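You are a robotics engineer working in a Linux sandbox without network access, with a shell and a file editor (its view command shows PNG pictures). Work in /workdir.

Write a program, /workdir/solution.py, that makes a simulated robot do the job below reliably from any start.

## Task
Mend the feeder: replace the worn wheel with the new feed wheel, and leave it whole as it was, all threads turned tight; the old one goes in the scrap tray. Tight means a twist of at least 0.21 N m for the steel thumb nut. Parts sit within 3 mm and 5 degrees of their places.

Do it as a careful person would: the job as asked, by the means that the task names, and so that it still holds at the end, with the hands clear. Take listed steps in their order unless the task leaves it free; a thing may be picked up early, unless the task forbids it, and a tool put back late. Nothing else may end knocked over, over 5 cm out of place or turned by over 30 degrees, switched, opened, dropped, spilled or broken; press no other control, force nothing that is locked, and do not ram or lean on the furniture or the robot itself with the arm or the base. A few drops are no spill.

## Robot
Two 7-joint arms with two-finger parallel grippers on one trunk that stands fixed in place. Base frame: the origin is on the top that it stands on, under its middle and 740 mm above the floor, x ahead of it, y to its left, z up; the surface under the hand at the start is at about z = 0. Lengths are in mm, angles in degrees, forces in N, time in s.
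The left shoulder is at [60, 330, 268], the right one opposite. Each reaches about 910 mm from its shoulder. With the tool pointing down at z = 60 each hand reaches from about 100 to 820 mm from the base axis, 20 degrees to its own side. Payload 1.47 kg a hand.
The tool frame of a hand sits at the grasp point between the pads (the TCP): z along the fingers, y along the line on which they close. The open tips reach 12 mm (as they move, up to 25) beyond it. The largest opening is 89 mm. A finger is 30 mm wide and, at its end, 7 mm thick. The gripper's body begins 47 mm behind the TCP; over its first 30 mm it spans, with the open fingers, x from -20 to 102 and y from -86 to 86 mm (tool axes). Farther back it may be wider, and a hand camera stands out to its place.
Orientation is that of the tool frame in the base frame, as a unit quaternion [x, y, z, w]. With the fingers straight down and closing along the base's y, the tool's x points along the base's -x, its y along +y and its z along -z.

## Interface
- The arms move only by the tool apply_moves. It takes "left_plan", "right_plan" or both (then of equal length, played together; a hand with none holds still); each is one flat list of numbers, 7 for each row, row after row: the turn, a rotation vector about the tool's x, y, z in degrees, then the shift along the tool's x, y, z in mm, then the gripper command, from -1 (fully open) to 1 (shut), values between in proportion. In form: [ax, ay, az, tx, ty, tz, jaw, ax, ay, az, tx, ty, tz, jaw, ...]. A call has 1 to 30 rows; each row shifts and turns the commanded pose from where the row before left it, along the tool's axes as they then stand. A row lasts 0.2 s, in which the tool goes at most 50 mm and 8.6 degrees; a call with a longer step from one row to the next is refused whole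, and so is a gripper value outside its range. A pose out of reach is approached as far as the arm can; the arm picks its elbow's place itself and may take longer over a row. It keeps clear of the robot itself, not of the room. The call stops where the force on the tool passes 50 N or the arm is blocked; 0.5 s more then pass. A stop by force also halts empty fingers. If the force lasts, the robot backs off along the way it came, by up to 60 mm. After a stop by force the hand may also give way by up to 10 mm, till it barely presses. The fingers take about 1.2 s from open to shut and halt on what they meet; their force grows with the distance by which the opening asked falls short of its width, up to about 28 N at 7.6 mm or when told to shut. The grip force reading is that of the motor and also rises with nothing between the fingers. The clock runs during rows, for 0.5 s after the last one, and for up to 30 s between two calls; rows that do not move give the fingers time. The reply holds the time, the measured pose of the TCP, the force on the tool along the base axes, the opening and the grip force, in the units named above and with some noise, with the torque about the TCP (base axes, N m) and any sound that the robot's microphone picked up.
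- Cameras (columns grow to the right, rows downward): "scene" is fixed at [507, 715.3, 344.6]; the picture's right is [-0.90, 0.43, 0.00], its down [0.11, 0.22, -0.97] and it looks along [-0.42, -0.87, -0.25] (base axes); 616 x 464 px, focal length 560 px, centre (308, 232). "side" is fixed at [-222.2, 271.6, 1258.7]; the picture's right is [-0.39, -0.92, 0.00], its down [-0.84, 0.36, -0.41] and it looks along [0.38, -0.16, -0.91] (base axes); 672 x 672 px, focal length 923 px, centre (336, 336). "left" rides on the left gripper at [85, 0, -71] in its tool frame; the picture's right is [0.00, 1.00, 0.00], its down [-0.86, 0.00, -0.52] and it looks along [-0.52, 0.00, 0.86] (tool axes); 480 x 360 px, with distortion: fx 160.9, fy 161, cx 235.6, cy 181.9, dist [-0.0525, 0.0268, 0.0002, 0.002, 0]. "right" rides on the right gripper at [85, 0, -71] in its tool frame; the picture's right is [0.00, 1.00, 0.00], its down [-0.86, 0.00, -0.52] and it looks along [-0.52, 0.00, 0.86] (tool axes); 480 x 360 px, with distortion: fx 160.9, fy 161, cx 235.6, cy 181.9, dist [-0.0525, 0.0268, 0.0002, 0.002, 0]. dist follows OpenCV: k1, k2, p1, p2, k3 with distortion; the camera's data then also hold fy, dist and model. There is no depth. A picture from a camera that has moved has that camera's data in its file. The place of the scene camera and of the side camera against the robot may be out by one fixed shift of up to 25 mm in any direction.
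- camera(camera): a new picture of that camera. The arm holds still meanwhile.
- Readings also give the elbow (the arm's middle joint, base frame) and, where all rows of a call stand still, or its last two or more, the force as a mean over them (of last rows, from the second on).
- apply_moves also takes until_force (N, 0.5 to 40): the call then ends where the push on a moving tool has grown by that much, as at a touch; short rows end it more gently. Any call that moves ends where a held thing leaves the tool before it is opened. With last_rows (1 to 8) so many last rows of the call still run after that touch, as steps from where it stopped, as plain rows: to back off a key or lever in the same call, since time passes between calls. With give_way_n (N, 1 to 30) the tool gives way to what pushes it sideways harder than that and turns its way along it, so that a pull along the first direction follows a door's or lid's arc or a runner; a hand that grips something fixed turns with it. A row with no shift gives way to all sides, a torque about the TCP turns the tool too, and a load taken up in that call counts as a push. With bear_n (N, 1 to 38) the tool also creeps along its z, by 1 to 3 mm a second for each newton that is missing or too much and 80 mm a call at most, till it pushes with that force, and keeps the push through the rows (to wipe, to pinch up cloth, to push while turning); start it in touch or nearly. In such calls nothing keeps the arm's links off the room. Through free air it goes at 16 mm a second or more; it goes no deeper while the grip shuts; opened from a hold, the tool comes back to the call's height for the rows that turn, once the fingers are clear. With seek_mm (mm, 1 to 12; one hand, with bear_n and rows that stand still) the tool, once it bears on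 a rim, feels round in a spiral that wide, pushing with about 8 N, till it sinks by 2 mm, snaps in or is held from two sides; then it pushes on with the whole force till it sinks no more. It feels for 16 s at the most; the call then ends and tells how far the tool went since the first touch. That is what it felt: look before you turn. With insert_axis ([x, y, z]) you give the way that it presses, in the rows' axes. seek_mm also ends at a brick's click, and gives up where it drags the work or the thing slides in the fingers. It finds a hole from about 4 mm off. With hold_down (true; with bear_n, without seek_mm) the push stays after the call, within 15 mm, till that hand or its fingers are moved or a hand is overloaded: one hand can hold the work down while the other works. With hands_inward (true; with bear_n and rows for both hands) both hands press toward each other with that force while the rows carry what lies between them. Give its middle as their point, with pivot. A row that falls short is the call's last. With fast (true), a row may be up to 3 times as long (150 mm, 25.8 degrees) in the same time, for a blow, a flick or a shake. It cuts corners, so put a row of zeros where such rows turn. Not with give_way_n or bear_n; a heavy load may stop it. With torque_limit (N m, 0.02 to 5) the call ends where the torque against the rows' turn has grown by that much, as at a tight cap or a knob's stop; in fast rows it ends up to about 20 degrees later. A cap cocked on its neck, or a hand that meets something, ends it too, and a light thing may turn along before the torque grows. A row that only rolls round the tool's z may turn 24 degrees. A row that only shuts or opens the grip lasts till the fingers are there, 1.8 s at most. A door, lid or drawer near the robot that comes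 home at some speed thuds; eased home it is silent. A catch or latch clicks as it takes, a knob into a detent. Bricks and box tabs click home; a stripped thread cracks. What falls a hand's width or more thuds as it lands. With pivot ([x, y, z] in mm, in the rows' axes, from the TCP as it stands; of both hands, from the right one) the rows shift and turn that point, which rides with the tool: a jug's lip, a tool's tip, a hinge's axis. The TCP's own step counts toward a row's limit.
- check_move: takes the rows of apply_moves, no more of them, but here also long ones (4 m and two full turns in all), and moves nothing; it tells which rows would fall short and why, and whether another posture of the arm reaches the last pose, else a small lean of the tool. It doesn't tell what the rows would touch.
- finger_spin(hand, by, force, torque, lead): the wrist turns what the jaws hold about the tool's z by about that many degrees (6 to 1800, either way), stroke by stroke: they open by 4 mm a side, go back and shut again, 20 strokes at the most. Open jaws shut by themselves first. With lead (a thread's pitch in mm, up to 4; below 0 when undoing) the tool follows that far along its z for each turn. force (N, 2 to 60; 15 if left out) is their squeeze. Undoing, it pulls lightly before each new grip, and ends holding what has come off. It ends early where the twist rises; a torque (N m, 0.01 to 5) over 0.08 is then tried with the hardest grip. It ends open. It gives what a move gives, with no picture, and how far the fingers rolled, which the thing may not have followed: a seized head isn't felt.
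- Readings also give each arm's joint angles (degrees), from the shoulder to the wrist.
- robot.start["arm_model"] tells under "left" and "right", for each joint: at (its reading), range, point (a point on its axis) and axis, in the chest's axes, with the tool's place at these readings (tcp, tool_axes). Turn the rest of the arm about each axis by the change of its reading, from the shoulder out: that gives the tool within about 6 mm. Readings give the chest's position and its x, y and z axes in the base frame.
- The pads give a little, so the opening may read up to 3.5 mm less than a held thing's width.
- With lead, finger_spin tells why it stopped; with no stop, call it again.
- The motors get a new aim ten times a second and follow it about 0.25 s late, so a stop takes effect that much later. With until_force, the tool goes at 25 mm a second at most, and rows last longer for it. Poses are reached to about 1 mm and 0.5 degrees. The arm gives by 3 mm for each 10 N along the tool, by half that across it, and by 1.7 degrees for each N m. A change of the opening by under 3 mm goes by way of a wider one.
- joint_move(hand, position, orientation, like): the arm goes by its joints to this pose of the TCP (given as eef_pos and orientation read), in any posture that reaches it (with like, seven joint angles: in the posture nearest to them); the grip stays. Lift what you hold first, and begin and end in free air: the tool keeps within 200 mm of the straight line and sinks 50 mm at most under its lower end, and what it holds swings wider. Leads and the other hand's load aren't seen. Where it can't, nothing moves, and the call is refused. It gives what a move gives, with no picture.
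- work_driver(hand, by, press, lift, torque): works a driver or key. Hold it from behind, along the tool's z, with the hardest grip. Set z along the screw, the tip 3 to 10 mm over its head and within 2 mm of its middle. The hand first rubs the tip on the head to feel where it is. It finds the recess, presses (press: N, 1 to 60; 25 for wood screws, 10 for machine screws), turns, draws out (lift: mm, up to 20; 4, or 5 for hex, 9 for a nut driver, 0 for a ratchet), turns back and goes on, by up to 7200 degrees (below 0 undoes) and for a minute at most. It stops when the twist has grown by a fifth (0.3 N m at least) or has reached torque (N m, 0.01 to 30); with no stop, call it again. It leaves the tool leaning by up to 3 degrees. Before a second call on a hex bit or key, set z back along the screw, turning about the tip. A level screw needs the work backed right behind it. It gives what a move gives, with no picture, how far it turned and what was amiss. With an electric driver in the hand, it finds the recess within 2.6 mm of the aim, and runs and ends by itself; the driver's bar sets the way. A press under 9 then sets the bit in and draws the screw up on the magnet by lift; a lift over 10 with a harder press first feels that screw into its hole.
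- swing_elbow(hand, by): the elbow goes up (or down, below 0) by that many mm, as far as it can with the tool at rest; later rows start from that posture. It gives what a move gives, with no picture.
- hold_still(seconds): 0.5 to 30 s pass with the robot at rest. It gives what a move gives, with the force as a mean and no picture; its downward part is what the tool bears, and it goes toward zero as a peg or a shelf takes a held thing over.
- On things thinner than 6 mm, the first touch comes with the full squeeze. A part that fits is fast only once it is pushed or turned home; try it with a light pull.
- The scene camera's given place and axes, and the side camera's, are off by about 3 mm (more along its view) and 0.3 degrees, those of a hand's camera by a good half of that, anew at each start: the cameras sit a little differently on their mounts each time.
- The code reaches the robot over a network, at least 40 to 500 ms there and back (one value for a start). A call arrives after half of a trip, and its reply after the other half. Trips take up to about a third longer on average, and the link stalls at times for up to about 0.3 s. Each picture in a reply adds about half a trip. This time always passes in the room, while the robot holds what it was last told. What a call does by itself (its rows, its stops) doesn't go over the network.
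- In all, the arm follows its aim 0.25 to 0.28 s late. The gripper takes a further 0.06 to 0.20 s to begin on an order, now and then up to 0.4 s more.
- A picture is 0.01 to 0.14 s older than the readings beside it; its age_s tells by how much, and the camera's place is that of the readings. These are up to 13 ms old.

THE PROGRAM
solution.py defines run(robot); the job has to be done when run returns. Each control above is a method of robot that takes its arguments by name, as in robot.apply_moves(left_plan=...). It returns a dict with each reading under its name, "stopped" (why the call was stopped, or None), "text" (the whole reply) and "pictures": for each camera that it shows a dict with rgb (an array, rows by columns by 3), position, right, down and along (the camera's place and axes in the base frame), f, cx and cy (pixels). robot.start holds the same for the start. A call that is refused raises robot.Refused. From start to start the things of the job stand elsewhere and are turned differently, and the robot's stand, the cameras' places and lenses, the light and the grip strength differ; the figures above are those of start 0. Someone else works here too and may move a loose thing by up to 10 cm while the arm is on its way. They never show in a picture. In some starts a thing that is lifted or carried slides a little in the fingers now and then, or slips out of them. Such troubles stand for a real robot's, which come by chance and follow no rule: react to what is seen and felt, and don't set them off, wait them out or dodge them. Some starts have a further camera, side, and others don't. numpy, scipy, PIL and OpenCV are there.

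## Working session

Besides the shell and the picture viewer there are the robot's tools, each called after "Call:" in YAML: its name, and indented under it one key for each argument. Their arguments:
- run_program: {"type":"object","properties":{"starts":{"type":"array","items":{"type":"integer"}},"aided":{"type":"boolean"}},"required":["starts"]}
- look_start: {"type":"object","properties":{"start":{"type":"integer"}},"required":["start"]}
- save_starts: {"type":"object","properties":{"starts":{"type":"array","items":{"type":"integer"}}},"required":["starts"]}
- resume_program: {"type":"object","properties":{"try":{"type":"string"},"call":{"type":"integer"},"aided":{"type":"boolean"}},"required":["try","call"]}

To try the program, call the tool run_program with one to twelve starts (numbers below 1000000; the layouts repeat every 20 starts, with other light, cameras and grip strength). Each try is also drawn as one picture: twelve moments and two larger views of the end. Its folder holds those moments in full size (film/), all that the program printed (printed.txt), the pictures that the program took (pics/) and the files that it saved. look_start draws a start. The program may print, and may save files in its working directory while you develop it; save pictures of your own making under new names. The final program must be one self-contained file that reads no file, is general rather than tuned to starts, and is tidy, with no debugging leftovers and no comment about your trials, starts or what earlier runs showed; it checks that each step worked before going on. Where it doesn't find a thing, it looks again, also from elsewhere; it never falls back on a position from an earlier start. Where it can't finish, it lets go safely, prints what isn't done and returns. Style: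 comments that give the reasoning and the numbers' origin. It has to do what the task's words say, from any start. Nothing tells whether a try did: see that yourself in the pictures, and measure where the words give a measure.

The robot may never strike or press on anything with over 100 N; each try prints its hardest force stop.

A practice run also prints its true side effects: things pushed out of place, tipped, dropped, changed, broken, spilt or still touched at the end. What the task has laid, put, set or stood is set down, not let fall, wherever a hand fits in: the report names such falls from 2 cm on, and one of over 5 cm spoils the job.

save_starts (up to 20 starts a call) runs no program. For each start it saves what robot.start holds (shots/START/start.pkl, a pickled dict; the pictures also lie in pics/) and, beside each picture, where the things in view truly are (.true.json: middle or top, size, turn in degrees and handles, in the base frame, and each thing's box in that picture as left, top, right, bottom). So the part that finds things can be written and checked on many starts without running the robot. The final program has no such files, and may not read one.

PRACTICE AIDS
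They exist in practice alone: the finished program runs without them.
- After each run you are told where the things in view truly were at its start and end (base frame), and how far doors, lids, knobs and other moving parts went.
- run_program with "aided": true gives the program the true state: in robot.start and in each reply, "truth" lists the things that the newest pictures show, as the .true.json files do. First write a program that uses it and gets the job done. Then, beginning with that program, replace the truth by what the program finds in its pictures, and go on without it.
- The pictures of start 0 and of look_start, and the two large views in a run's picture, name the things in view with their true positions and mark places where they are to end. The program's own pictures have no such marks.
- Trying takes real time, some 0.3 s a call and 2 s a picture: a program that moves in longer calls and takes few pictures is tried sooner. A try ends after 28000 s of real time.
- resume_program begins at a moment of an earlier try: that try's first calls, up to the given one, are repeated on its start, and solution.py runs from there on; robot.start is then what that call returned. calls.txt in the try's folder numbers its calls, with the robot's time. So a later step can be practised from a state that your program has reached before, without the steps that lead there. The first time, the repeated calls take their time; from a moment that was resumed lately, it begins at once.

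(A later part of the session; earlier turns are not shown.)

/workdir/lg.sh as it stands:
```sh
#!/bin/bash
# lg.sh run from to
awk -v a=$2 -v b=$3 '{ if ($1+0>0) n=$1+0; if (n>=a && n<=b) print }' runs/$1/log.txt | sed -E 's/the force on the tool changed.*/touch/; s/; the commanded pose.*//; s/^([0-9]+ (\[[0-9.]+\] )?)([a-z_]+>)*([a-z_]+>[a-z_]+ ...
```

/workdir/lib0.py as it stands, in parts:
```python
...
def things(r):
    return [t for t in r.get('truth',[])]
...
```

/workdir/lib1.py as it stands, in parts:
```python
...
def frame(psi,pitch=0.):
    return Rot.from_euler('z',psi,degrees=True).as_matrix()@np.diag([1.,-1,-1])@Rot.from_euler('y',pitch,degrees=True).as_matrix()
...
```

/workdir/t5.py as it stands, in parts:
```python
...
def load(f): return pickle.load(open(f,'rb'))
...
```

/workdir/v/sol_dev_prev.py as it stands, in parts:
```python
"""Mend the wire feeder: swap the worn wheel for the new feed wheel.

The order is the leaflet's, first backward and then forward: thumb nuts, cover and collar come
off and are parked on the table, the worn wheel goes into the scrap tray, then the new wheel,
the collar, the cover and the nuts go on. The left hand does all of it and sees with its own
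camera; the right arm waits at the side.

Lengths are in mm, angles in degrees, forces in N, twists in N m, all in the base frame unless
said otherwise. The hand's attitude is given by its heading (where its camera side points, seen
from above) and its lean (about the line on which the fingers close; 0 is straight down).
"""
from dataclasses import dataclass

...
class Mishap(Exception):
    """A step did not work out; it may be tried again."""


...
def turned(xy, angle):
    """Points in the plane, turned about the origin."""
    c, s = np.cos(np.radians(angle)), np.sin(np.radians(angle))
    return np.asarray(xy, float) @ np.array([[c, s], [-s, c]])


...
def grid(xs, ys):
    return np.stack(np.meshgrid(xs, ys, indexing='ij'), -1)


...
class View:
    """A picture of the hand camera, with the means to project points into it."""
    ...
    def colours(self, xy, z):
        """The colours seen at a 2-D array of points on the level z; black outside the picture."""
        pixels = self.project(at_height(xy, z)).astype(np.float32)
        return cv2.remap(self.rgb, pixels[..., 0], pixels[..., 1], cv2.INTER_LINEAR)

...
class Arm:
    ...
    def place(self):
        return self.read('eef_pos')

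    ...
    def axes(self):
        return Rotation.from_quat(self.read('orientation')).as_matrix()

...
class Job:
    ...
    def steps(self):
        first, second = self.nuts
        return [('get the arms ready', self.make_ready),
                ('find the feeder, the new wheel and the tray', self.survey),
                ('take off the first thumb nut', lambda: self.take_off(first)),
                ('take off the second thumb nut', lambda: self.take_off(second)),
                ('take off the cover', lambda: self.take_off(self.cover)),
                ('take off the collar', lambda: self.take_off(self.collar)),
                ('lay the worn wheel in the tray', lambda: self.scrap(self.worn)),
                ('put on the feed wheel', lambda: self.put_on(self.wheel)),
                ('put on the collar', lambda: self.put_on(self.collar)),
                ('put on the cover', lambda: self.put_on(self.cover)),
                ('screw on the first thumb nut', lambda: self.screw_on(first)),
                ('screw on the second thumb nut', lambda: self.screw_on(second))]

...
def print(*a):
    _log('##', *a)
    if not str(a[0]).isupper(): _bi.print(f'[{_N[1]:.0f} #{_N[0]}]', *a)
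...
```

```bash
cd /workdir; grep -n -i "50 N\|passed\|force on the tool [^c]" runs/018_start44/log.txt | cut -c1-260; n=$(grep -i "STOP" runs/018_start44/log.txt | grep -v "changed\|torque\|twist" | head -3 | cut -d' ' -f1); echo $n; cat u3.py | head -30; grep -h "grip>jaws" runs/018_start4[2348]/log.txt | sed -E 's/.*\] ([a-z_>]+) .* w ([0-9.]+) g ([0-9.]+).*/\2/' | sort -n | awk '{printf "%d\n",$1}' | uniq -c
```

```text
399:403 [591.6] screw_on>start_thread>feel [262.2, 201.7, 128.1] h87.7 tl [0.2 0.1] F [-0.7, -0.3, -0.1] Tz 0.02 w 26.0 g 21.0 STOP row 5 (left hand): the force on the tool passed its limit at 50 N (the readings are from after the stop); the commanded {'stops 
400:404 [608.7] screw_on>start_thread>seek [261.9, 202.4, 123.5] h89.6 tl [-0.1 -0.9] F [3.0, 2.5, 0.0] Tz -0.01 w 25.8 g 21.4  {'the left tool went since the first touch': [0.1, 0.2, -1.5], 'stops so far': '1, the hardest at 50 N'}
401:405 [611.7] screw_on>start_thread [262.0, 202.2, 122.7] h209.5 tl [-0.2 -0.6] F [1.4, 3.2, 2.7] Tz 0.01 w 25.8 g 21.1  {'stops so far': '1, the hardest at 50 N'}
402:406 [612.8] screw_on>start_thread>feel [262.1, 202.2, 122.7] h209.7 tl [-0.2 -0.4] F [-0.3, 0.1, 0.8] Tz 0.03 w 25.8 g 21.6 STOP row 2 (left hand): the force on the tool changed by as much as was asked; the commanded pose now lies on the row's line {'stops
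403:407 [613.9] screw_on>stroke>jaws [261.0, 201.9, 122.3] h209.7 tl [-0.2 -0.4] F [0.6, -0.3, 0.0] Tz 0.0 w 36.1 g 0.1  {'stops so far': '1, the hardest at 50 N'}
404:408 [616.6] screw_on>stroke [260.5, 202.4, 122.1] h88.1 tl [-0.  -0.8] F [-0.3, -1.1, -0.9] Tz -0.01 w 36.1 g 0.0  {'stops so far': '1, the hardest at 50 N'}
405:409 [617.4] screw_on>stroke>settle>move [262.1, 202.5, 123.9] h87.1 tl [-0.1  0.1] F [0.5, -0.6, 0.5] Tz 0.0 w 36.1 g 0.1  {'stops so far': '1, the hardest at 50 N'}
406:410 [618.2] screw_on>stroke>settle>move [261.1, 202.1, 123.8] h87.6 tl [-0.1  0.1] F [-0.5, 0.1, -0.1] Tz -0.02 w 36.1 g 0.0  {'stops so far': '1, the hardest at 50 N'}
407:411 [619.3] screw_on>stroke>grip>jaws [261.7, 201.9, 124.0] h87.5 tl [0.  0.2] F [2.2, 0.0, 0.2] Tz -0.06 w 27.2 g 21.4  {'stops so far': '1, the hardest at 50 N'}
408:412 [621.9] screw_on>stroke [262.5, 202.5, 122.6] h207.4 tl [0.2 0.2] F [5.1, 4.4, 0.4] Tz 0.02 w 26.0 g 20.7  {'stops so far': '1, the hardest at 50 N'}
409:413 [623.3] screw_on>stroke>jaws [262.4, 202.5, 122.5] h207.2 tl [0.1 0. ] F [0.7, -0.4, -0.1] Tz -0.01 w 36.1 g 0.1  {'stops so far': '1, the hardest at 50 N'}
410:414 [626.1] screw_on>stroke [261.7, 201.8, 122.4] h88.5 tl [-0.1 -0.1] F [0.6, 0.6, 0.4] Tz -0.02 w 36.1 g 0.1  {'stops so far': '1, the hardest at 50 N'}
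411:415 [626.9] screw_on>stroke>settle>move [261.2, 202.9, 122.4] h87.1 tl [-0.1 -0.1] F [0.4, 0.8, 0.5] Tz -0.01 w 36.1 g 0.1  {'stops so far': '1, the hardest at 50 N'}
412:416 [628.0] screw_on>stroke>grip>jaws [261.9, 202.7, 122.6] h87.1 tl [-0.  -0.2] F [2.8, 0.5, 0.0] Tz -0.02 w 27.7 g 20.7  {'stops so far': '1, the hardest at 50 N'}
413:417 [630.6] screw_on>stroke [262.6, 202.8, 121.7] h207.3 tl [0.3 0.1] F [5.5, 4.1, -0.1] Tz 0.02 w 25.3 g 21.0  {'stops so far': '1, the hardest at 50 N'}
414:418 [632.2] screw_on>stroke>jaws [262.7, 202.8, 121.6] h207.1 tl [0.3 0.1] F [0.0, -0.3, 0.2] Tz 0.02 w 35.8 g 0.0  {'stops so far': '1, the hardest at 50 N'}
415:419 [635.0] screw_on>stroke [261.1, 202.4, 123.2] h88.1 tl [0.  0.2] F [-0.4, 0.0, 0.3] Tz 0.02 w 35.8 g 0.1  {'stops so far': '1, the hardest at 50 N'}
416:420 [636.1] screw_on>stroke>grip>jaws [261.9, 202.5, 123.4] h87.9 tl [0.1 0.1] F [3.2, 0.2, 0.4] Tz 0.01 w 27.4 g 20.6  {'stops so far': '1, the hardest at 50 N'}
417:421 [638.7] screw_on>stroke [262.8, 202.5, 122.3] h207.7 tl [0.1 0.1] F [2.8, 4.5, 4.2] Tz 0.02 w 25.9 g 20.8  {'stops so far': '1, the hardest at 50 N'}
418:422 [640.3] screw_on>stroke>jaws [262.7, 202.5, 122.2] h207.4 tl [0.2 0.2] F [0.3, -0.3, 0.8] Tz -0.02 w 36.4 g 0.0  {'stops so far': '1, the hardest at 50 N'}
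419:423 [643.1] screw_on>stroke [260.8, 202.4, 120.2] h88.4 tl [-0.2  0. ] F [0.5, -0.5, 0.3] Tz 0.0 w 36.4 g 0.1  {'stops so far': '1, the hardest at 50 N'}
420:424 [643.9] screw_on>stroke>settle>move [261.7, 202.0, 123.1] h87.3 tl [0.3 0.3] F [-0.3, 0.2, -0.4] Tz 0.0 w 36.4 g 0.0  {'stops so far': '1, the hardest at 50 N'}
421:425 [644.6] screw_on>stroke>settle>move [261.7, 203.0, 121.0] h87.7 tl [-0.4 -0.2] F [0.3, 0.1, 0.0] Tz 0.02 w 36.4 g 0.1  {'stops so far': '1, the hardest at 50 N'}
422:426 [645.8] screw_on>stroke>grip>jaws [262.0, 202.9, 121.1] h87.7 tl [-0.2 -0.1] F [3.2, 3.0, -0.1] Tz -0.04 w 27.5 g 20.4  {'stops so far': '1, the hardest at 50 N'}
423:427 [648.4] screw_on>stroke [263.4, 202.9, 120.3] h207.5 tl [ 0.2 -0.2] F [6.3, 3.1, -0.1] Tz 0.0 w 25.8 g 20.6  {'stops so far': '1, the hardest at 50 N'}
424:428 [650.3] screw_on>stroke>jaws [263.4, 202.9, 120.3] h207.5 tl [ 0.1 -0.1] F [0.1, 0.0, 1.7] Tz 0.02 w 36.2 g 0.0  {'stops so far': '1, the hardest at 50 N'}
425:429 [653.1] screw_on>stroke [260.4, 202.9, 120.2] h88.1 tl [-0.2 -0.4] F [-0.6, 1.0, -1.1] Tz 0.01 w 36.2 g 0.1  {'stops so far': '1, the hardest at 50 N'}
426:430 [653.9] screw_on>stroke>settle>move [261.0, 201.8, 121.1] h87.4 tl [-0.1  0.2] F [-0.2, -0.2, 0.6] Tz 0.03 w 36.2 g 0.1  {'stops so far': '1, the hardest at 50 N'}
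427:431 [654.6] screw_on>stroke>settle>move [262.0, 202.6, 121.3] h87.3 tl [ 0.3 -0.2] F [-0.3, 0.3, 0.6] Tz 0.02 w 36.2 g 0.0  {'stops so far': '1, the hardest at 50 N'}
428:432 [655.8] screw_on>stroke>grip>jaws [261.9, 203.4, 121.3] h87.3 tl [ 0.3 -0.2] F [0.3, 2.0, 0.5] Tz -0.02 w 27.6 g 20.9  {'stops so far': '1, the hardest at 50 N'}
429:433 [658.4] screw_on>stroke [262.0, 202.4, 120.0] h207.3 tl [-0.1 -0.2] F [-1.6, -3.4, 0.9] Tz 0.04 w 25.8 g 21.0  {'stops so far': '1, the hardest at 50 N'}
430:434 [660.0] screw_on>stroke>jaws [262.1, 202.4, 120.0] h207.1 tl [-0.1 -0.2] F [0.0, 0.1, 0.8] Tz 0.0 w 35.6 g 0.0  {'stops so far': '1, the hardest at 50 N'}
431:435 [662.8] screw_on>stroke [262.6, 202.6, 121.4] h88.4 tl [0. 0.] F [0.3, 0.0, 0.1] Tz 0.05 w 35.6 g 0.1  {'stops so far': '1, the hardest at 50 N'}
432:436 [663.5] screw_on>stroke>settle>move [260.8, 202.7, 119.8] h87.6 tl [0. 0.] F [0.6, 0.5, 0.4] Tz 0.01 w 35.6 g 0.2  {'stops so far': '1, the hardest at 50 N'}
433:437 [664.9] screw_on>stroke>grip>jaws [261.9, 202.6, 120.2] h87.6 tl [ 0.2 -0. ] F [4.4, -0.2, -0.7] Tz 0.0 w 27.4 g 20.5  {'stops so far': '1, the hardest at 50 N'}
434:438 [667.5] screw_on>stroke [262.8, 202.6, 118.5] h207.3 tl [ 0.4 -0.3] F [5.6, -2.7, 0.3] Tz -0.04 w 25.5 g 20.8  {'stops so far': '1, the hardest at 50 N'}
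435:439 [668.9] screw_on>stroke>jaws [262.8, 202.5, 118.5] h207.1 tl [ 0.4 -0.3] F [0.1, -0.2, -0.4] Tz 0.0 w 35.7 g 0.2  {'stops so far': '1, the hardest at 50 N'}
436:440 [671.7] screw_on>stroke [261.4, 203.1, 118.8] h88.4 tl [-0.1 -0.1] F [-0.5, 0.3, 0.6] Tz 0.01 w 35.7 g 0.0  {'stops so far': '1, the hardest at 50 N'}
437:441 [672.5] screw_on>stroke>settle>move [260.8, 201.8, 119.8] h87.1 tl [0.3 0.2] F [-0.3, -0.1, -0.2] Tz 0.0 w 35.7 g 0.0  {'stops so far': '1, the hardest at 50 N'}
438:442 [673.2] screw_on>stroke>settle>move [262.0, 202.5, 119.7] h87.6 tl [-0.1 -0.2] F [0.1, 0.2, 0.4] Tz 0.01 w 35.7 g 0.0  {'stops so far': '1, the hardest at 50 N'}
439:443 [674.4] screw_on>stroke>grip>jaws [262.1, 202.5, 119.7] h87.6 tl [-0.1 -0.2] F [0.7, -1.1, -0.9] Tz 0.0 w 27.5 g 20.7  {'stops so far': '1, the hardest at 50 N'}
440:444 [677.0] screw_on>stroke [262.3, 202.4, 119.2] h207.5 tl [ 0.2 -0.3] F [0.7, -4.3, 0.4] Tz 0.03 w 26.1 g 20.8  {'stops so far': '1, the hardest at 50 N'}
441:445 [678.4] screw_on>stroke>jaws [262.2, 202.4, 119.2] h207.5 tl [ 0.1 -0.2] F [0.3, 0.1, -0.2] Tz 0.03 w 36.6 g 0.0  {'stops so far': '1, the hardest at 50 N'}
442:446 [681.2] screw_on>stroke [261.6, 202.2, 119.0] h88.2 tl [ 0.1 -0.1] F [0.2, -0.2, -0.1] Tz 0.02 w 36.6 g 0.0  {'stops so far': '1, the hardest at 50 N'}
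443:447 [682.3] screw_on>stroke>grip>jaws [262.0, 202.3, 118.9] h88.1 tl [ 0.1 -0.1] F [3.1, 0.0, -0.1] Tz -0.03 w 27.8 g 20.5  {'stops so far': '1, the hardest at 50 N'}
444:448 [684.9] screw_on>stroke [262.3, 202.4, 117.4] h207.7 tl [ 0.1 -0.2] F [2.6, -3.8, 0.3] Tz 0.02 w 25.9 g 21.1  {'stops so far': '1, the hardest at 50 N'}
445:449 [686.1] screw_on>stroke>jaws [261.4, 203.4, 117.9] h207.8 tl [ 0.1 -0.2] F [0.4, 0.5, -0.2] Tz -0.01 w 35.8 g 0.1  {'stops so far': '1, the hardest at 50 N'}
446:450 [688.7] screw_on>stroke [262.2, 202.0, 118.1] h88.1 tl [0.1 0.1] F [0.0, 0.2, 0.0] Tz 0.0 w 35.8 g 0.0  {'stops so far': '1, the hardest at 50 N'}
447:451 [689.4] screw_on>stroke>settle>move [261.4, 202.9, 118.0] h87.6 tl [-0.1  0.1] F [0.4, -0.2, 0.0] Tz 0.0 w 35.8 g 0.0  {'stops so far': '1, the hardest at 50 N'}
448:452 [690.6] screw_on>stroke>grip>jaws [261.9, 203.3, 117.8] h87.6 tl [-0.2 -0.3] F [2.7, 2.3, 0.5] Tz -0.03 w 27.6 g 20.9  {'stops so far': '1, the hardest at 50 N'}
449:453 [692.7] screw_on>stroke [261.2, 203.7, 116.9] h-64.2 tl [0.2 0. ] F [-0.3, -1.3, 0.4] Tz -0.09 w 26.7 g 20.8 STOP row 8 (left hand): the torque grew by the amount asked; the commanded pose is now the measured one {'stops so far': '1, the hardest at 50 
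451:454 [693.7] screw_on>tighten>jaws [261.2, 203.7, 116.8] h-64.3 tl [ 0.3 -0. ] F [0.4, -0.3, 0.7] Tz 0.0 w 35.6 g 0.0  {'stops so far': '1, the hardest at 50 N'}
452:455 [695.1] screw_on>tighten [261.0, 203.8, 117.2] h28.0 tl [0.2 0.1] F [-0.1, -0.6, 0.6] Tz -0.03 w 35.6 g 0.0  {'stops so far': '1, the hardest at 50 N'}
453:456 [695.9] screw_on>tighten>settle>move [261.3, 202.2, 117.5] h27.7 tl [0.1 0. ] F [0.6, 0.0, -0.9] Tz -0.01 w 35.6 g 0.0  {'stops so far': '1, the hardest at 50 N'}
454:457 [697.0] screw_on>tighten>grip>jaws [261.4, 202.0, 117.4] h27.5 tl [ 0.1 -0.1] F [0.4, 0.0, 0.8] Tz -0.07 w 26.6 g 21.1  {'stops so far': '1, the hardest at 50 N'}
455:458 [697.8] screw_on>tighten [261.3, 202.0, 117.2] h24.2 tl [ 0.1 -0.1] F [1.1, 0.3, -0.8] Tz -0.1 w 26.2 g 20.9  {'stops so far': '1, the hardest at 50 N'}
456:459 [698.6] screw_on>tighten [261.9, 202.1, 117.0] h21.0 tl [-0.1 -0.4] F [-2.4, -2.4, 1.1] Tz 0.04 w 25.9 g 20.5  {'stops so far': '1, the hardest at 50 N'}
457:460 [699.4] screw_on>tighten [262.2, 202.2, 116.9] h17.9 tl [-0.  -0.5] F [-0.7, -0.5, 0.1] Tz 0.35 w 25.9 g 20.3  {'stops so far': '1, the hardest at 50 N'}
458:461 [700.1] screw_on>tighten [262.2, 202.2, 116.7] h14.5 tl [-0.1 -0.5] F [-1.0, -0.1, -0.4] Tz 0.26 w 26.1 g 21.0  {'stops so far': '1, the hardest at 50 N'}
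459:462 [700.9] screw_on>tighten [262.4, 202.2, 116.7] h10.6 tl [-0.1 -0.4] F [0.2, 0.0, -0.3] Tz 0.26 w 27.1 g 21.0  {'stops so far': '1, the hardest at 50 N'}
460:463 [701.7] screw_on>tighten [262.3, 202.1, 116.6] h7.0 tl [-0.1 -0.2] F [2.6, 2.6, -0.6] Tz 0.21 w 27.5 g 20.7  {'stops so far': '1, the hardest at 50 N'}
461:464 [702.5] screw_on>tighten [262.2, 202.1, 116.5] h3.6 tl [-0.1 -0.2] F [0.1, -0.5, 0.4] Tz 0.18 w 27.5 g 20.8  {'stops so far': '1, the hardest at 50 N'}
462:465 [703.2] screw_on>tighten [262.4, 202.1, 116.5] h-0.1 tl [-0.1 -0.2] F [0.8, -0.1, -0.2] Tz 0.14 w 28.0 g 21.1  {'stops so far': '1, the hardest at 50 N'}
463:466 [704.0] screw_on>tighten [262.4, 202.0, 116.5] h-3.6 tl [-0.1 -0.2] F [-0.3, -0.1, 0.0] Tz 0.12 w 28.0 g 20.8  {'stops so far': '1, the hardest at 50 N'}
464:467 [705.5] screw_on>tighten [262.1, 202.0, 116.6] h-7.2 tl [-0.1 -0.1] F [-0.1, 0.2, 0.0] Tz 0.07 w 27.5 g 20.8  {'stops so far': '1, the hardest at 50 N'}
465:468 [706.5] screw_on>tighten [261.7, 202.0, 116.6] h-10.4 tl [-0.2 -0.1] F [0.4, -2.5, 0.8] Tz 0.1 w 27.5 g 21.1  {'stops so far': '1, the hardest at 50 N'}
466:469 [707.3] screw_on>tighten [261.6, 202.0, 116.6] h-14.2 tl [-0.2 -0.1] F [0.7, 0.1, 0.1] Tz 0.01 w 27.3 g 21.0  {'stops so far': '1, the hardest at 50 N'}
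467:470 [708.0] screw_on>tighten [261.2, 202.5, 116.4] h-17.9 tl [-0.1 -0.2] F [0.8, -3.0, 1.3] Tz 0.01 w 26.6 g 21.0  {'stops so far': '1, the hardest at 50 N'}
468:471 [709.6] screw_on>tighten [260.8, 202.7, 116.5] h-21.2 tl [-0.2  0. ] F [0.2, 1.9, -1.9] Tz -0.06 w 26.4 g 21.4  {'stops so far': '1, the hardest at 50 N'}
469:472 [710.5] screw_on>tighten [260.7, 202.8, 116.6] h-24.6 tl [-0.  -0.1] F [1.5, 2.0, -2.3] Tz 0.11 w 26.1 g 21.1  {'stops so far': '1, the hardest at 50 N'}
470:473 [711.2] screw_on>tighten [260.5, 203.1, 117.0] h-27.4 tl [-0.1 -0.1] F [-0.3, 0.0, -3.1] Tz 0.33 w 26.1 g 20.8  {'stops so far': '1, the hardest at 50 N'}
471:474 [712.0] screw_on>tighten [260.8, 203.0, 117.0] h-31.1 tl [-0.3  0.1] F [0.3, 2.9, -2.0] Tz 0.32 w 26.2 g 21.0  {'stops so far': '1, the hardest at 50 N'}
472:475 [712.8] screw_on>tighten [261.2, 202.5, 116.8] h-34.5 tl [-0.5  0. ] F [-2.7, -0.2, -3.5] Tz 0.23 w 27.1 g 21.0  {'stops so far': '1, the hardest at 50 N'}
473:476 [713.5] screw_on>tighten [261.7, 202.2, 116.7] h-38.2 tl [-0.3 -0. ] F [-3.5, -1.4, -4.1] Tz 0.24 w 27.0 g 21.0  {'stops so far': '1, the hardest at 50 N'}
474:477 [714.3] screw_on>tighten [262.2, 202.0, 116.6] h-41.9 tl [-0.2 -0.4] F [-3.4, -4.2, -3.9] Tz 0.19 w 27.4 g 20.7  {'stops so far': '1, the hardest at 50 N'}
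475:478 [715.1] screw_on>tighten [262.5, 201.7, 116.6] h-45.3 tl [-0.2 -0.4] F [-2.3, -4.5, -5.3] Tz 0.21 w 27.4 g 21.1  {'stops so far': '1, the hardest at 50 N'}
476:479 [715.9] screw_on>tighten [262.5, 201.6, 116.5] h-49.0 tl [ 0.3 -0.5] F [0.2, -3.2, -4.0] Tz 0.11 w 28.0 g 20.7  {'stops so far': '1, the hardest at 50 N'}
477:480 [716.7] screw_on>tighten [262.0, 201.9, 116.5] h-52.7 tl [ 0.2 -0.2] F [1.2, -1.5, -2.0] Tz 0.08 w 28.0 g 21.4  {'stops so far': '1, the hardest at 50 N'}
478:481 [717.4] screw_on>tighten [261.9, 202.2, 116.4] h-55.9 tl [ 0.1 -0.2] F [0.6, 0.3, -0.4] Tz 0.09 w 27.6 g 20.8  {'stops so far': '1, the hardest at 50 N'}
479:482 [718.2] screw_on>tighten [262.0, 202.1, 116.4] h-59.7 tl [ 0.  -0.2] F [-4.4, -0.8, 0.3] Tz -0.01 w 27.1 g 21.0  {'stops so far': '1, the hardest at 50 N'}
480:483 [719.0] screw_on>tighten [262.0, 202.0, 116.4] h-63.3 tl [-0.1 -0.1] F [-2.9, -2.5, -0.6] Tz 0.0 w 26.6 g 21.0  {'stops so far': '1, the hardest at 50 N'}
481:484 [719.8] screw_on>tighten [262.0, 201.9, 116.5] h-67.0 tl [-0.1 -0.1] F [0.4, -0.7, -0.4] Tz -0.08 w 26.3 g 20.9  {'stops so far': '1, the hardest at 50 N'}
483:485 [721.7] screw_on>jaws [262.0, 202.4, 116.1] h-66.5 tl [-0.1 -0.1] F [0.1, -0.2, -0.7] Tz 0.01 w 37.8 g 0.2  {'stops so far': '1, the hardest at 50 N'}
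484:486 [722.7] screw_on>rise>move [260.4, 201.9, 169.9] h-66.6 tl [ 0.1 -0.2] F [0.2, -0.1, -0.1] Tz 0.0 w 37.8 g 0.1  {'stops so far': '1, the hardest at 50 N'}
302 403 404
from t5 import *
B=((-85,70,-111,111,8),(-74,63,-95,95,46),(60,175,-24,24,30),(-4,11,42,95,62),(-4,11,-95,-42,62))
C=((30,0,26,66),(30,0,11,83),(-31,72,7,84),(-31,-72,7,84),(-23,0,8,65))
ims=[]
for f in ('runs/018_start48/p013.pkl','runs/018_start48/p015.pkl','runs/018_start46/p014.pkl','runs/018_start54/p011.pkl'):
    r=load(f); v=View(r['pictures']['left'],r['mount']); c,y=r['feeder']; k=2
    im=(np.clip(v.rgb*.8,0,1)*255).astype(np.uint8)[:280,:,::-1].copy(); im=cv2.resize(im,None,fx=k,fy=k,interpolation=cv2.INTER_CUBIC)
    def poly(P,z,col):
        P=np.array(P,float); P=np.vstack([np.linspace(a,b,6) for a,b in zip(P,np.roll(P,-1,0))])
        cv2.polylines(im,[((v.project(at_height(c+turned(P,y),z))+.5)*k).astype(np.int32)],True,col,1)
    for a,b,d,e,z in B: poly([(a,d),(b,d),(b,e),(a,e)],z,(255,0,255))
    for a,b,rr,z in C: poly(ring(rr)+(a,b),z,(0,0,255))
    m=v.project(np.r_[c,46])*k; x0=int(np.clip(m[0]-300,0,360)); ims.append(im[:480,x0:x0+600])
cv2.imwrite('v/a.png',np.vstack([np.hstack(ims[i:i+2]) for i in (0,2)]))
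for d in sorted(glob.glob('runs/018_*')+glob.glob('runs/014_*')):
  out=[]
  for f in sorted(glob.glob(d+'/p*.pkl')):
    r=load(f)
    t=[t for t in r.get('truth',[]) if t['name']=='worn wheel' and 'centre' in t]
    if not t or t[0]['centre'][2]>20: continue
    v=View(r['pictures']['left'],r['mount']); c=np.array(t[0]['centre'])
    if np.linalg.norm(v.place[:2]-c[:2])>150: continue
    col=v.colours(np.array([c[:2]+ring(q) for q in(20,21,22)]),c[2]+9).reshape(-1,3); tr=v.colours(np.array([c[:2]+ring(q) for q in(36,38)]),4).reshape(-1,3)
    h=cv2.cvtColor(np.median(col,0)[None,None],cv2.COLOR_RGB2HSV)[0,0]; g=cv2.cvtColor(np.median(tr,0)[None,None],cv2.COLOR_RGB2HSV)[0,0]
    out.append('%d %.2f %.2f (%d %.2f %.2f)'%(*h,*g))
  print(d,' | '.join(out[:4]))
      3 11
      5 12
      4 21
      4 22
     16 25
     23 26
    122 27
      8 28
      3 51
      5 52
```

```bash
cd /workdir; ./lg.sh 018_start44 298 304 230; ./lg.sh 018_start44 399 403 200; cat > u4.py <<'E'
from t5 import *
ims=[]
for f in ('runs/018_start48/p004.pkl','runs/018_start48/p005.pkl'):
    r=load(f); print(r['where']); v=View(r['pictures']['left'],load('runs/018_start48/end.pkl')['mount']); e=load('runs/018_start48/end.pkl'); c,y=e['feeder'],e['yaw']
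    P=c+turned(grid(np.arange(-60,60,.25),np.arange(-60,60,.25)),y)
    im=(np.clip(v.colours(P,111),0,1)**.6*255).astype(np.uint8)[:,:,::-1].copy()
    for k in range(0,480,40): cv2.line(im,(k,0),(k,479),(255,0,255),1); cv2.line(im,(0,k),(479,k),(255,0,255),1)
    ims.append(im)
cv2.imwrite('v/a.png',np.hstack(ims))
E
python3 u4.py
```

```text
298 [445.1] start_thread>lower_onto_pin>feel [261.7, 58.2, 129.7] h66.5 tl [0.1 0.3] F [0.3, 0.5, -0.1] Tz 0.03 w 28.0 g 21.4  
299 [445.8] lower_onto_pin>settle>move [261.6, 58.9, 128.5] h66.5 tl [-0.4  0. ] F [0.0, 0.5, 0.0] Tz 0.02 w 28.0 g 20.8  
300 [447.4] screw_on>start_thread>feel [262.2, 57.9, 124.6] h66.5 tl [-0.3 -0. ] F [0.8, -1.9, -2.0] Tz 0.0 w 28.0 g 20.6 STOP row 5 (left hand): touch
301 [448.4] screw_on>start_thread>feel [262.2, 57.9, 124.6] h66.5 tl [-0.5  0.1] F [-0.4, -1.1, -0.1] Tz -0.02 w 28.0 g 21.4 STOP row 2 (left hand): touch
302 [454.8] screw_on>start_thread>seek [261.7, 56.8, 123.2] h67.2 tl [-0.2 -0.1] F [-0.9, -3.8, -1.7] Tz -0.02 w 27.6 g 21.2 STOP row 3 (left hand): it sank and bears again, or is held from two sides
303 [457.8] screw_on>start_thread [262.0, 58.1, 121.6] h187.3 tl [-0.4  0.2] F [0.3, -0.1, 0.3] Tz -0.01 w 25.6 g 20.8  
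304 [459.1] screw_on>start_thread>feel [262.0, 58.1, 121.6] h187.5 tl [-0.4  0.3] F [0.1, 0.1, 0.7] Tz -0.02 w 25.6 g 21.0 STOP row 4 (left hand): touch
399 [585.2] travel>rise>move [380.3, 281.4, 168.5] h38.7 tl [ 0.1 -0.1] F [0.0, 0.0, -1.0] Tz 0.01 w 26.0 g 21.5  
400 [587.4] start_thread>travel>move [263.4, 201.5, 169.0] h87.4 tl [0.1 0.2] F [0.6, -0.1, -0.7] Tz -0.02 w 26.0 g 21.1  
401 [588.3] start_thread>lower_onto_pin>move [262.1, 201.9, 139.9] h87.7 tl [-0.1  0.2] F [-1.1, -1.0, -0.1] Tz 0.0 w 26.0 g 20.1  
402 [590.1] start_thread>lower_onto_pin>feel [261.8, 202.1, 128.6] h87.9 tl [-0.1  0.2] F [-1.0, 0.3, -1.6] Tz 0.02 w 26.0 g 21.2  
403 [591.6] screw_on>start_thread>feel [262.2, 201.7, 128.1] h87.7 tl [0.2 0.1] F [-0.7, -0.3, -0.1] Tz 0.02 w 26.0 g 21.0 STOP row 5 (left hand): the force on the tool passed its limit at 50 N (the r
survey>look
survey>look
```

View /workdir/v/a.png

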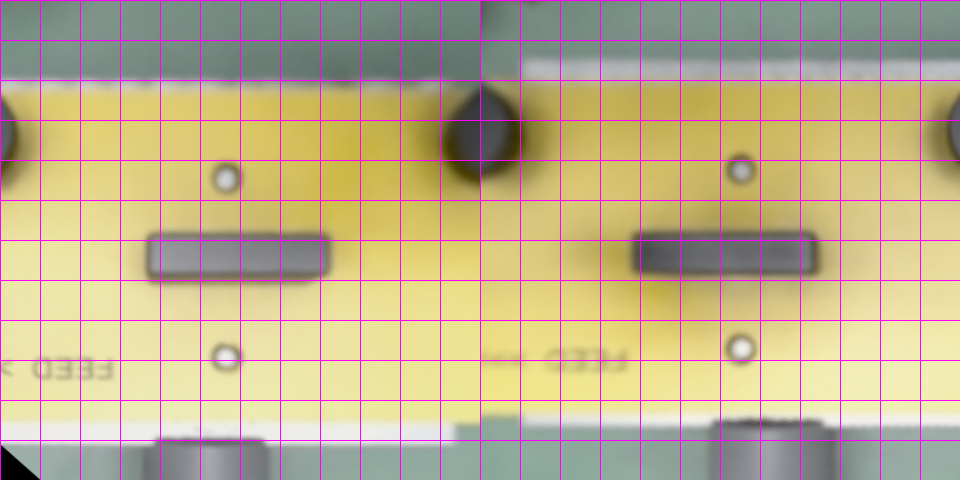

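```bash
cd /workdir; cat > src/a_head.py <<'E'
"""Mend the wire feeder: swap the worn wheel for the new feed wheel.

The order is the leaflet's, first backward and then forward: thumb nuts, cover and collar come
off and are parked on the table, the worn wheel goes into the scrap tray, then the new wheel,
the collar, the cover and the nuts go on. The left hand does all of it and sees with its own
camera; the right arm waits at the side.

Lengths are in mm, angles in degrees, forces in N, twists in N m, all in the base frame unless
said otherwise. The hand's attitude is given by its yaw (where its camera side points, seen from
above) and its lean about the line on which the fingers close (0 is straight down; above 0 the
camera side is raised).
"""
from dataclasses import dataclass
from functools import partial
from itertools import product

import cv2
import numpy as np
from scipy.ndimage import distance_transform_edt, gaussian_filter1d, map_coordinates
from scipy.optimize import least_squares
from scipy.spatial.transform import Rotation


class Mishap(Exception):
    """A step did not work out; it may be tried again."""


# -------------------------------------------------------------------------------------- geometry

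def wrap(angle, period=360.):
    return (angle + period / 2) % period - period / 2


def bearing(vector):
    return np.degrees(np.arctan2(vector[1], vector[0]))


def apart(a, b):
    """The distance between points, seen from above."""
    return np.linalg.norm(np.asarray(a)[..., :2] - np.asarray(b)[..., :2], axis=-1)


def grid(xs, ys):
    return np.stack(np.meshgrid(xs, ys, indexing='ij'), -1)


def at_height(xy, z):
    xy = np.asarray(xy, float)[..., :2]
    return np.concatenate([xy, np.broadcast_to(z, xy.shape[:-1])[..., None]], -1)


def ring(radius, count=48):
    angles = np.linspace(0, 2 * np.pi, count, endpoint=False)
    return radius * np.stack([np.cos(angles), np.sin(angles)], -1)


def disc(radius, bottom, top, middle=(0, 0)):
    return np.vstack([at_height(ring(radius, 24) + middle, z) for z in (bottom, top)])


def box(xs, ys, zs):
    return np.array(list(product(xs, ys, zs)), float)


class Pose:
    """A frame, given by its origin and by how it is turned about z, then its y, then its x."""

    def __init__(self, place, yaw=0., pitch=0., roll=0., axes=None):
        self.place = np.array(place, float)
        self.axes = Rotation.from_euler('ZYX', [yaw, pitch, roll], degrees=True).as_matrix() \
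            if axes is None else axes

    def __call__(self, points):
        """Where points lie that are given in this frame."""
        return self.place + np.asarray(points, float) @ self.axes.T

    def __matmul__(self, other):
        return Pose(self(other.place), axes=self.axes @ other.axes)

    def inverse(self):
        return Pose(-self.place @ self.axes, axes=self.axes.T)

    def moved(self, shift=(0, 0, 0), turn=(0, 0, 0)):
        """Shifted, and turned about its origin by a rotation vector, both in the base's axes."""
        turn = Rotation.from_rotvec(np.array(turn, float), degrees=True).as_matrix()
        return Pose(self.place + shift, axes=turn @ self.axes)

    def putting(self, point, place):
        """Shifted so that a point given in this frame lies at a place."""
        return self.moved(place - self(point))

    @property
    def z(self):
        return self.place[2]

    @property
    def yaw(self):
        return bearing(self.axes[:, 0])

    @property
    def lean(self):
        return np.degrees(np.arcsin(np.clip(self.axes[2, 0], -1, 1)))

    @property
    def tilt(self):
        return np.degrees(np.arccos(np.clip(self.axes[2, 2], -1, 1)))


def hand_pose(place, yaw, lean=0., bank=0.):
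    return Pose(place, yaw, -lean, 180 + bank)


# ------------------------------------------------------------------------------------ the things

# All sizes were measured with the hand camera and by touch. A solid is a list of convex pieces.
# The feeder's own frame has the origin on the table under the cover's middle, x toward the motor.
SHAFT = (-23., 0.)       # the feed wheel's; the corners of its hex point along x
STUDS = ((-31., -72.), (-31., 72.))
SHAFT_TOP, STUD_TOP = 87., 97.
FEEDER = [box((-85, 70), (-111, 111), (0, 8)),                        # foot plate
          box((-74, 63), (-95, 95), (8, 46)),                         # deck
          box((60, 175), (-24, 24), (0, 56)),                         # motor
          box((-4, 11), (42, 95), (46, 62)),                          # wire guides
          box((-4, 11), (-95, -42), (46, 62)),
          disc(26, 46, 66, (30, 0)), disc(11, 66, SHAFT_TOP, (30, 0)),  # pinch roller, its collar
          disc(4, 46, SHAFT_TOP, SHAFT),
          *(disc(7, 46, 84, stud) for stud in STUDS), *(disc(3, 84, STUD_TOP, stud) for stud in STUDS)]
COVER_SIZE = (98., 180.)
HUB_RADIUS = 16.3        # the wheels' steel hub
BORE_RADIUS = 7.         # halfway between the flats and the corners of their hex bore
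TRAY_SIZE = (110., 130.)
TRAY_RIM, TRAY_FLOOR = 28., 4.
TRAY = [box((-55, 55), (-65, 65), (0, TRAY_FLOOR)),
        *(box((51 * s, 55 * s), (-65, 65), (0, TRAY_RIM)) for s in (1, -1)),
        *(box((-55, 55), (61 * s, 65 * s), (0, TRAY_RIM)) for s in (1, -1))]
# The mast, the plate at its foot, and each arm's flange and column.
ROBOT = [disc(50, 0, 400), box((0, 78), (-36, 36), (0, 115)),
         *(disc(r, 0, top, (60, y)) for y in (330, -330) for r, top in ((65, 16), (52, 400)))]

TIGHT = 0.21         # what the task asks of a thumb nut
THREAD_PITCH = 1.    # M6
THREAD_TURNS = 6.5   # from the stud's tip to the cover

# Lowest and highest hue (degrees), saturation and value, once the picture is balanced so that the
# green mat has its usual colour MAT.
MAT = (80., 108., 96.)
COLOURS = {'mat': ((115, .14, .12), (190, 1, 9)),
           'yellow': ((40, .3, .3), (72, 1, 9)),
           'brass': ((33, .3, .1), (66, 1, 9)),
           'orange': ((12, .45, .22), (39, 1, 9)),
           'brown': ((11, .2, .08), (34, .62, .62)),
           'red': ((-20, .35, .15), (10, 1, 9))}


@dataclass(eq=False)
class Part:
    """A part's own frame has the origin in the middle of its underside.

    Its state is one of
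      mounted  on its shaft or studs
      loose    upright on the mat
      astray   found in any other place or attitude
      held     in the hand, in a known way
      askew    in the hand, but it may sit anyhow
      lost     it has to be looked for
    """
    name: str
    colour: str
    solid: list          # the first piece is the one that shows its colour from above
    width: float         # between the pads
    seat: tuple          # its place in the feeder's frame
    state: str = 'mounted'
    pose: Pose = None    # as last seen or left
    hold: Pose = None    # its pose in the tool's frame, while in the hand
    turns: float = 0.    # of a nut on its stud: how far it is from the cover

    def __post_init__(self):
        self.points = np.vstack(self.solid)
        self.middle = self.solid[0].mean(0)
        self.bottom, self.top = self.solid[0][:, 2].min(), self.solid[0][:, 2].max()
        self.radius = apart(self.points, (0, 0)).max()
        self.opening = self.width + 14
        self.is_nut, self.is_cover = self.colour == 'black', self.colour == 'yellow'
        self.is_wheel = self.colour in ('orange', 'brown')
        # The turn after which it is the same again; the wheels have a hex bore.
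        self.period = 360 if self.is_cover else 60 if self.is_wheel else 1

    def lowest(self, pose):
        return pose(self.points)[:, 2].min()


def feeder_parts():
    nut = [disc(14, 6, 16), disc(8.5, 0, 16)]   # knurled head and neck
    cover = [box((-49, 49), (-90, 90), (0, 4)), box((-2.5, 9.5), (-23, 23), (0, 27))]   # plate and handle
    return [Part('first thumb nut', 'black', nut, 28, (*STUDS[0], 89)),
            Part('second thumb nut', 'black', nut, 28, (*STUDS[1], 89)),
            Part('cover', 'yellow', cover, 12, (0, 0, 84)),
            Part('collar', 'brass', [disc(11, 0, 17)], 22, (*SHAFT, 66)),
            Part('worn wheel', 'brown', [disc(26, 0, 18)], 52, (*SHAFT, 48)),
            Part('feed wheel', 'orange', [disc(26, 0, 18)], 52, (*SHAFT, 48), 'lost')]


E
cat > src/b_see.py <<'E'
# ---------------------------------------------------------------------------------------- seeing

class View:
    """A picture of the hand camera, with the means to project points into it."""

    def __init__(self, picture, mount):
        rgb = picture['rgb'].astype(np.float32)
        rgb[280:] = 0   # the gripper's own body, which mirrors the mat
        # The mat fills much of every picture, so it serves as the grey card.
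        hue, saturation, _ = cv2.split(cv2.cvtColor(rgb / 255, cv2.COLOR_RGB2HSV))
        mat = (hue > 100) & (hue < 190) & (saturation > .18)
        if mat.mean() > .03:
            rgb *= np.float32(MAT) / np.median(rgb[mat], axis=0)
        self.rgb = rgb / 255
        u, _, vt = np.linalg.svd(np.array([picture[k] for k in ('right', 'down', 'along')], float))
        self.given_axes, self.given_place = u @ vt, np.array(picture['position'], float)
        self.focal = np.array([picture['f'], picture.get('fy', picture['f'])])
        self.centre = np.array([picture['cx'], picture['cy']])
        self.distortion = picture.get('dist', np.zeros(5))
        self.set_mount(mount)

    def set_mount(self, mount):
        """mount: how the camera truly sits against its given pose; a shift and a turn, in its axes."""
        self.place = self.given_place + mount[:3] @ self.given_axes
        self.axes = Rotation.from_rotvec(mount[3:], degrees=True).as_matrix() @ self.given_axes

    def project(self, points):
        q = (points - self.place) @ self.axes.T
        depth = np.maximum(q[..., 2], 1.)
        x, y = q[..., 0] / depth, q[..., 1] / depth
        r2 = x * x + y * y
        k1, k2, p1, p2, k3 = self.distortion
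        gain = 1 + r2 * (k1 + r2 * (k2 + r2 * k3))
        pixels = np.stack([x * gain + 2 * p1 * x * y + p2 * (r2 + 2 * x * x),
                           y * gain + 2 * p2 * x * y + p1 * (r2 + 2 * y * y)], -1)
        pixels = pixels * self.focal + self.centre
        # Beyond the picture's corners the lens model means nothing.
        return np.where(r2[..., None] < 5, pixels, q[..., :2] * 100)

    def colours(self, points):
        """The colours seen at a 2-D array of points; black outside the picture."""
        pixels = self.project(points).astype(np.float32)
        return cv2.remap(self.rgb, pixels[..., 0], pixels[..., 1], cv2.INTER_LINEAR)

    def contrast(self, colour):
        """A grey picture in which things of this colour stand out from what is round them."""
        if colour == 'brass':
            # Its top is often far brighter than its side, so brightness is divided out.
            return (self.rgb[..., 0] - self.rgb[..., 2]) / (self.rgb.sum(-1) + .1)
        if colour == 'brown':
            # It lies between the green of the mat and the red of the tray, so only the hue tells.
            return cv2.GaussianBlur(np.float32(coloured(self.rgb, colour)), (0, 0), .8)
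        weights = {'yellow': (.5, .5, -1), 'orange': (1, -.5, -.5), 'black': (0, -1, 0)}[colour]
        # The lens blurs light, not grey levels; with this power an edge stays where it is.
        return self.rgb ** 1.4 @ np.float32(weights)


def coloured(rgb, colour):
    hsv = cv2.cvtColor(rgb, cv2.COLOR_RGB2HSV)
    if colour == 'black':
        # Black steel may shine grey, but it is never as green or as bright as the mat.
        value = hsv[..., 2]
        return (value > .005) & (value < .42) & (rgb[..., 1] - rgb[..., 0] < .02 + .08 * value) \
            & (rgb[..., 0] - rgb[..., 2] < .04)
    hsv[..., 0] = (hsv[..., 0] + 60) % 360 - 60
    low, high = COLOURS[colour]
    return np.all((hsv >= low) & (hsv <= high), -1)


def patches(view, colour, z, near, reach, step):
    """The box round each patch of a colour, taken to lie at z: middle, short and long side, the
    short side's bearing, and how much of the box the patch's hull fills."""
    k = np.arange(-reach, reach, step)
    points = grid(near[0] + k, near[1] + k)
    mask = coloured(view.colours(at_height(points, z)), colour).astype(np.uint8)
    mask = cv2.morphologyEx(mask, cv2.MORPH_OPEN, np.ones((3, 3), np.uint8))
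    for contour in cv2.findContours(mask, cv2.RETR_EXTERNAL, cv2.CHAIN_APPROX_SIMPLE)[0]:
        hull = cv2.convexHull(points[contour[:, 0, 1], contour[:, 0, 0]].astype(np.float32))
        middle, (a, b), angle = cv2.minAreaRect(hull)
        if min(a, b) > 8:
            yield (np.array(middle), min(a, b) + step, max(a, b) + step,
                   angle if a < b else angle + 90, cv2.contourArea(hull) / (a * b))


def circles(middle, radii, count=48):
    """Level circles round a point, one in each row."""
    return middle + at_height([ring(radius, count) for radius in radii], 0)


def share(view, colour, points):
    return coloured(view.colours(points), colour).mean()


def outline_of(part):
    """Points along the edges of a part's top face, in its frame; their outward normals; how far
    the side face goes down from each; and 1 or -1 as the part's colour lies inside or outside."""
    thickness = part.top - part.bottom
    if part.is_cover:
        a, b = np.array(COVER_SIZE) / 2
        rows = [(s * a, t, s, 0, thickness, 1) for s in (1, -1) for t in np.arange(4 - b, b - 3, 3)]
        rows += [(t, s * b, 0, s, thickness, 1) for s in (1, -1) for t in np.arange(4 - a, a - 3, 3)]
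    else:
        # Grooves and knurls make the round parts look half a millimetre smaller.
        edges = [(part.radius - .5, thickness, 1)] + [(HUB_RADIUS, 0, -1)] * part.is_wheel
        rows = [(*radius * normal, *normal, depth, sense) for radius, depth, sense in edges for normal in ring(1)]
    rows = np.array(rows)
    return at_height(rows, part.top), at_height(rows[:, 2:], 0), rows[:, 4], rows[:, 5]


def outline_in(view, outline, pose):
    """Where an outline lies in a picture, and the direction there in which the part's colour ends."""
    points, normals, depth, sense = outline
    points, normals, up = pose(points), normals @ pose.axes.T, pose.axes[:, 2]
    # Where the camera sees a side face, the silhouette is that face's lower edge.
    facing = np.sum((view.place - points) * normals, 1) > 0
    points -= (facing * depth)[:, None] * up
    pixels = view.project(points)
    along = view.project(points + .05 * np.cross(up, normals)) - pixels
    along /= np.maximum(np.linalg.norm(along, axis=1, keepdims=True), 1e-9)
    return pixels, along[:, ::-1] * (-1, 1) * sense[:, None]


def edges_near(contrast, pixels, directions, reach):
    """The steepest fall of a contrast picture within reach (px) of each point, and which are real."""
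    offsets = np.arange(-reach - 2, reach + 2.1, .25)
    line = pixels[:, None] + offsets[:, None] * directions[:, None]
    profile = map_coordinates(contrast, [line[..., 1], line[..., 0]], order=1, cval=np.nan)
    fall = -4 * gaussian_filter1d(profile, 3, axis=1, order=1, mode='nearest')
    in_picture = np.isfinite(fall).all(1)
    fall = np.nan_to_num(fall)
    peak = 8 + np.argmax(fall[:, 8:-8], 1)
    a, b, c = (fall[np.arange(len(fall)), peak + i] for i in (-1, 0, 1))
    # A hidden stretch of the outline shows only noise, far weaker than the stretches in view.
    real = in_picture & (b >= np.maximum(a, c)) & (b > max(.008, .2 * np.percentile(b, 80)))
    offset = offsets[peak] + .125 * (a - c) / np.minimum(a - 2 * b + c, -1e-9)
    return pixels + offset[:, None] * directions, real


def fit_edges(views, part, guess, doubt, calibrate=False):
    """Fit the outline of a part whose pose is nearly known to its edges in one or more pictures.

    doubt: how far the guess may be off along and about x, y and z. Returns the pose, the share of
    the outline that was found within half a pixel, and (with calibrate) the camera's mount.
    """
    outline = outline_of(part)
    contrasts = [view.contrast(part.colour) for view in views]
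    # Unknown are the pose, how far blur moves all edges outward (px), and perhaps the mount, which
    # the robot's description puts within about 2 mm and 0.2 degrees.
    doubt = np.r_[doubt, .3, [2, 2, 2, .25, .25, .25] * calibrate]

    def predict(x):
        for view in views:
            if calibrate:
                view.set_mount(x[7:])
            yield outline_in(view, outline, guess.moved(x[:3], x[3:6]))

    def misses(x):
        return np.concatenate([(np.sum((edge - pixels) * directions, 1) - x[6])[real]
                               for (edge, real), (pixels, directions) in zip(found, predict(x))])

    def rough_cost(u):
        return np.r_[misses(u * doubt), u]

    def fine_cost(u):
        # Edges are good to a quarter pixel; the logarithm keeps false ones from pulling.
        miss = misses(u * doubt) / .25
        return np.r_[.5 * np.sign(miss) * np.sqrt(np.log1p(miss ** 2)), u]

    u = np.zeros(len(doubt))
    for reach in (7, 4, 2, 2) if part.is_cover else (4, 3, 2):
        found = [edges_near(c, *where, reach) for c, where in zip(contrasts, predict(u * doubt))]
        # A rough start has many points far from their edges, so first let all of them pull.
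        if reach > 2:
            u = least_squares(rough_cost, u, loss='soft_l1').x
        u = least_squares(fine_cost, u).x
    x = u * doubt
    return guess.moved(x[:3], x[3:6]), np.sum(np.abs(misses(x)) < .5) / (len(outline[0]) * len(views)), x[7:]


def by_its_bore(view, wheel, pose):
    """A wheel's pose turned so that its x points at a corner of the hex bore. On a circle between
    flats and corners the bore shows six times, so the phase of the sixth harmonic tells."""
    grey = view.colours(pose(circles((0, 0, wheel.top), BORE_RADIUS + np.array([-.4, 0, .4]), 72))).mean((0, 2))
    darkness = -np.minimum(grey, np.percentile(grey, 70))   # without the glints on the bore's edge
    return pose @ Pose((0, 0, 0), -np.degrees(np.angle(np.fft.rfft(darkness)[6])) / 6)


def spot_cover(view, cover, floor, near):
    """The pose of the cover lying flat on this level, if the picture shows all of it, or None."""
    for middle, short, long, yaw, fill in patches(view, 'yellow', floor + cover.top, near, 450, 2.):
        # The steel deck mirrors the cover and may add to the patch.
        if -16 < short - COVER_SIZE[0] < 36 and -16 < long - COVER_SIZE[1] < 36 and fill > .8:
            pose, found, _ = fit_edges([view], cover, Pose([*middle, floor], yaw), (5, 5, 0, 0, 0, 3))
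            # The stud holes, or the nuts over them, tell its one long side from the other.
            poses = pose, pose @ Pose((0, 0, 0), 180)
            holes = np.vstack([circles((*stud, cover.top), (1, 2, 3)) for stud in STUDS])
            plain = [share(view, 'yellow', way(holes)) for way in poses]
            if found > .3 and abs(plain[0] - plain[1]) > .2:
                return poses[np.argmin(plain)]
    return None


def spot_round(view, part, floor, near, reach):
    """The poses of the round parts of this kind that stand upright on this level, nearest first."""
    size = 2 * part.radius
    guesses = [near[:2]]
    for middle, short, long, _, _ in patches(view, part.colour, floor + part.middle[2], near, reach, 1.):
        # Seen aslant, a part looks longer by its height times the slant.
        if .7 * size < short < 1.25 * size and long < 1.25 * size + part.top * apart(middle, view.place) / view.place[2]:
            guesses.append(middle)
    poses = []
    for guess in guesses:
        pose, found, _ = fit_edges([view], part, Pose([*guess, floor]), (5, 5, 0, 0, 0, 0))
        face = pose(circles((0, 0, part.top), part.radius * np.array([.72, .8])))
        beyond = part.radius + part.top * apart(guess, view.place) / view.place[2]
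        # The leaflet shows all these parts too, but on white paper.
        if found > .3 and share(view, part.colour, face) > .5 \
                and share(view, 'red' if floor else 'mat', circles(pose.place, (beyond + 6, beyond + 12))) > .25:
            poses.append(by_its_bore(view, part, pose) if part.is_wheel else pose)
    return sorted(poses, key=lambda pose: apart(pose.place, near))


def spot_tray(view):
    """The tray's pose and whether all of it is in view, or None."""
    best = None
    for middle, short, long, yaw, _ in patches(view, 'red', TRAY_RIM, view.place, 500, 2.):
        # The near walls add some 5 mm to the rim's size.
        error = abs(short - 5 - TRAY_SIZE[0]) + abs(long - 5 - TRAY_SIZE[1])
        if short > 60 and error < 80 and (best is None or error < best[0]):
            best = error, Pose([*middle, 0], yaw)
    return best and (best[1], best[0] < 18)


def silhouette(view, part, pose):
    """Forty points round a part's silhouette: along each ray from its middle, the farthest at
    which the ray leaves one of the part's pieces."""
    middle, rays, lengths = view.project(pose(part.middle)), ring(1, 40), []
    for piece in part.solid[:1] if part.is_cover else part.solid:
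        corners = view.project(pose(piece)) - middle
        corners = corners[cv2.convexHull(np.float32(corners), returnPoints=False)[:, 0]]
        normals = (np.roll(corners, -1, 0) - corners)[:, ::-1] * (1, -1)
        lengths.append(1 / np.max(rays @ normals.T / np.sum(corners * normals, 1), 1))
    return middle + rays * np.max(lengths, 0)[:, None]


def fit_silhouette(views, part, middle):
    """The pose of a part that lies anyhow near a point, to a millimetre or two, and the share of
    its silhouettes that runs along the border of its colour."""
    distances = []
    for view in views:
        # Closing the mask fills bores and glints.
        mask = cv2.morphologyEx(np.uint8(coloured(view.rgb, part.colour)), cv2.MORPH_CLOSE, np.ones((3, 3)))
        distance = distance_transform_edt(1 - mask) - distance_transform_edt(mask)
        distances.append(cv2.GaussianBlur(distance - np.sign(distance) / 2, (0, 0), .7))

    def misses(x, start):
        pose = start.moved(x[:3], x[3:])
        return np.concatenate([map_coordinates(distance, silhouette(view, part, pose).T[::-1], order=1, mode='nearest')
                               for view, distance in zip(views, distances)])

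    fits = []
    attitudes = ((0, 0), (40, 0), (0, 40)) if part.is_cover else ((20, 0), (55, 0), (90, 0))
    for yaw, (pitch, roll) in product(range(0, 360, 60), attitudes):
        start, x = Pose((0, 0, 0), yaw, pitch, roll).putting(part.middle, middle), np.zeros(6)
        # The second pass no longer heeds where the colour runs on into other things.
        for scale in (part.radius / 5, .7):
            fit = least_squares(misses, x, args=(start,), loss='cauchy', f_scale=scale, max_nfev=15, x_scale=5)
            x = fit.x
        fits.append((fit.cost, start.moved(x[:3], x[3:]), np.mean(np.abs(fit.fun) < 1)))
    return min(fits, key=lambda fit: fit[0])[1:]


E
```

```text
(no output)
```

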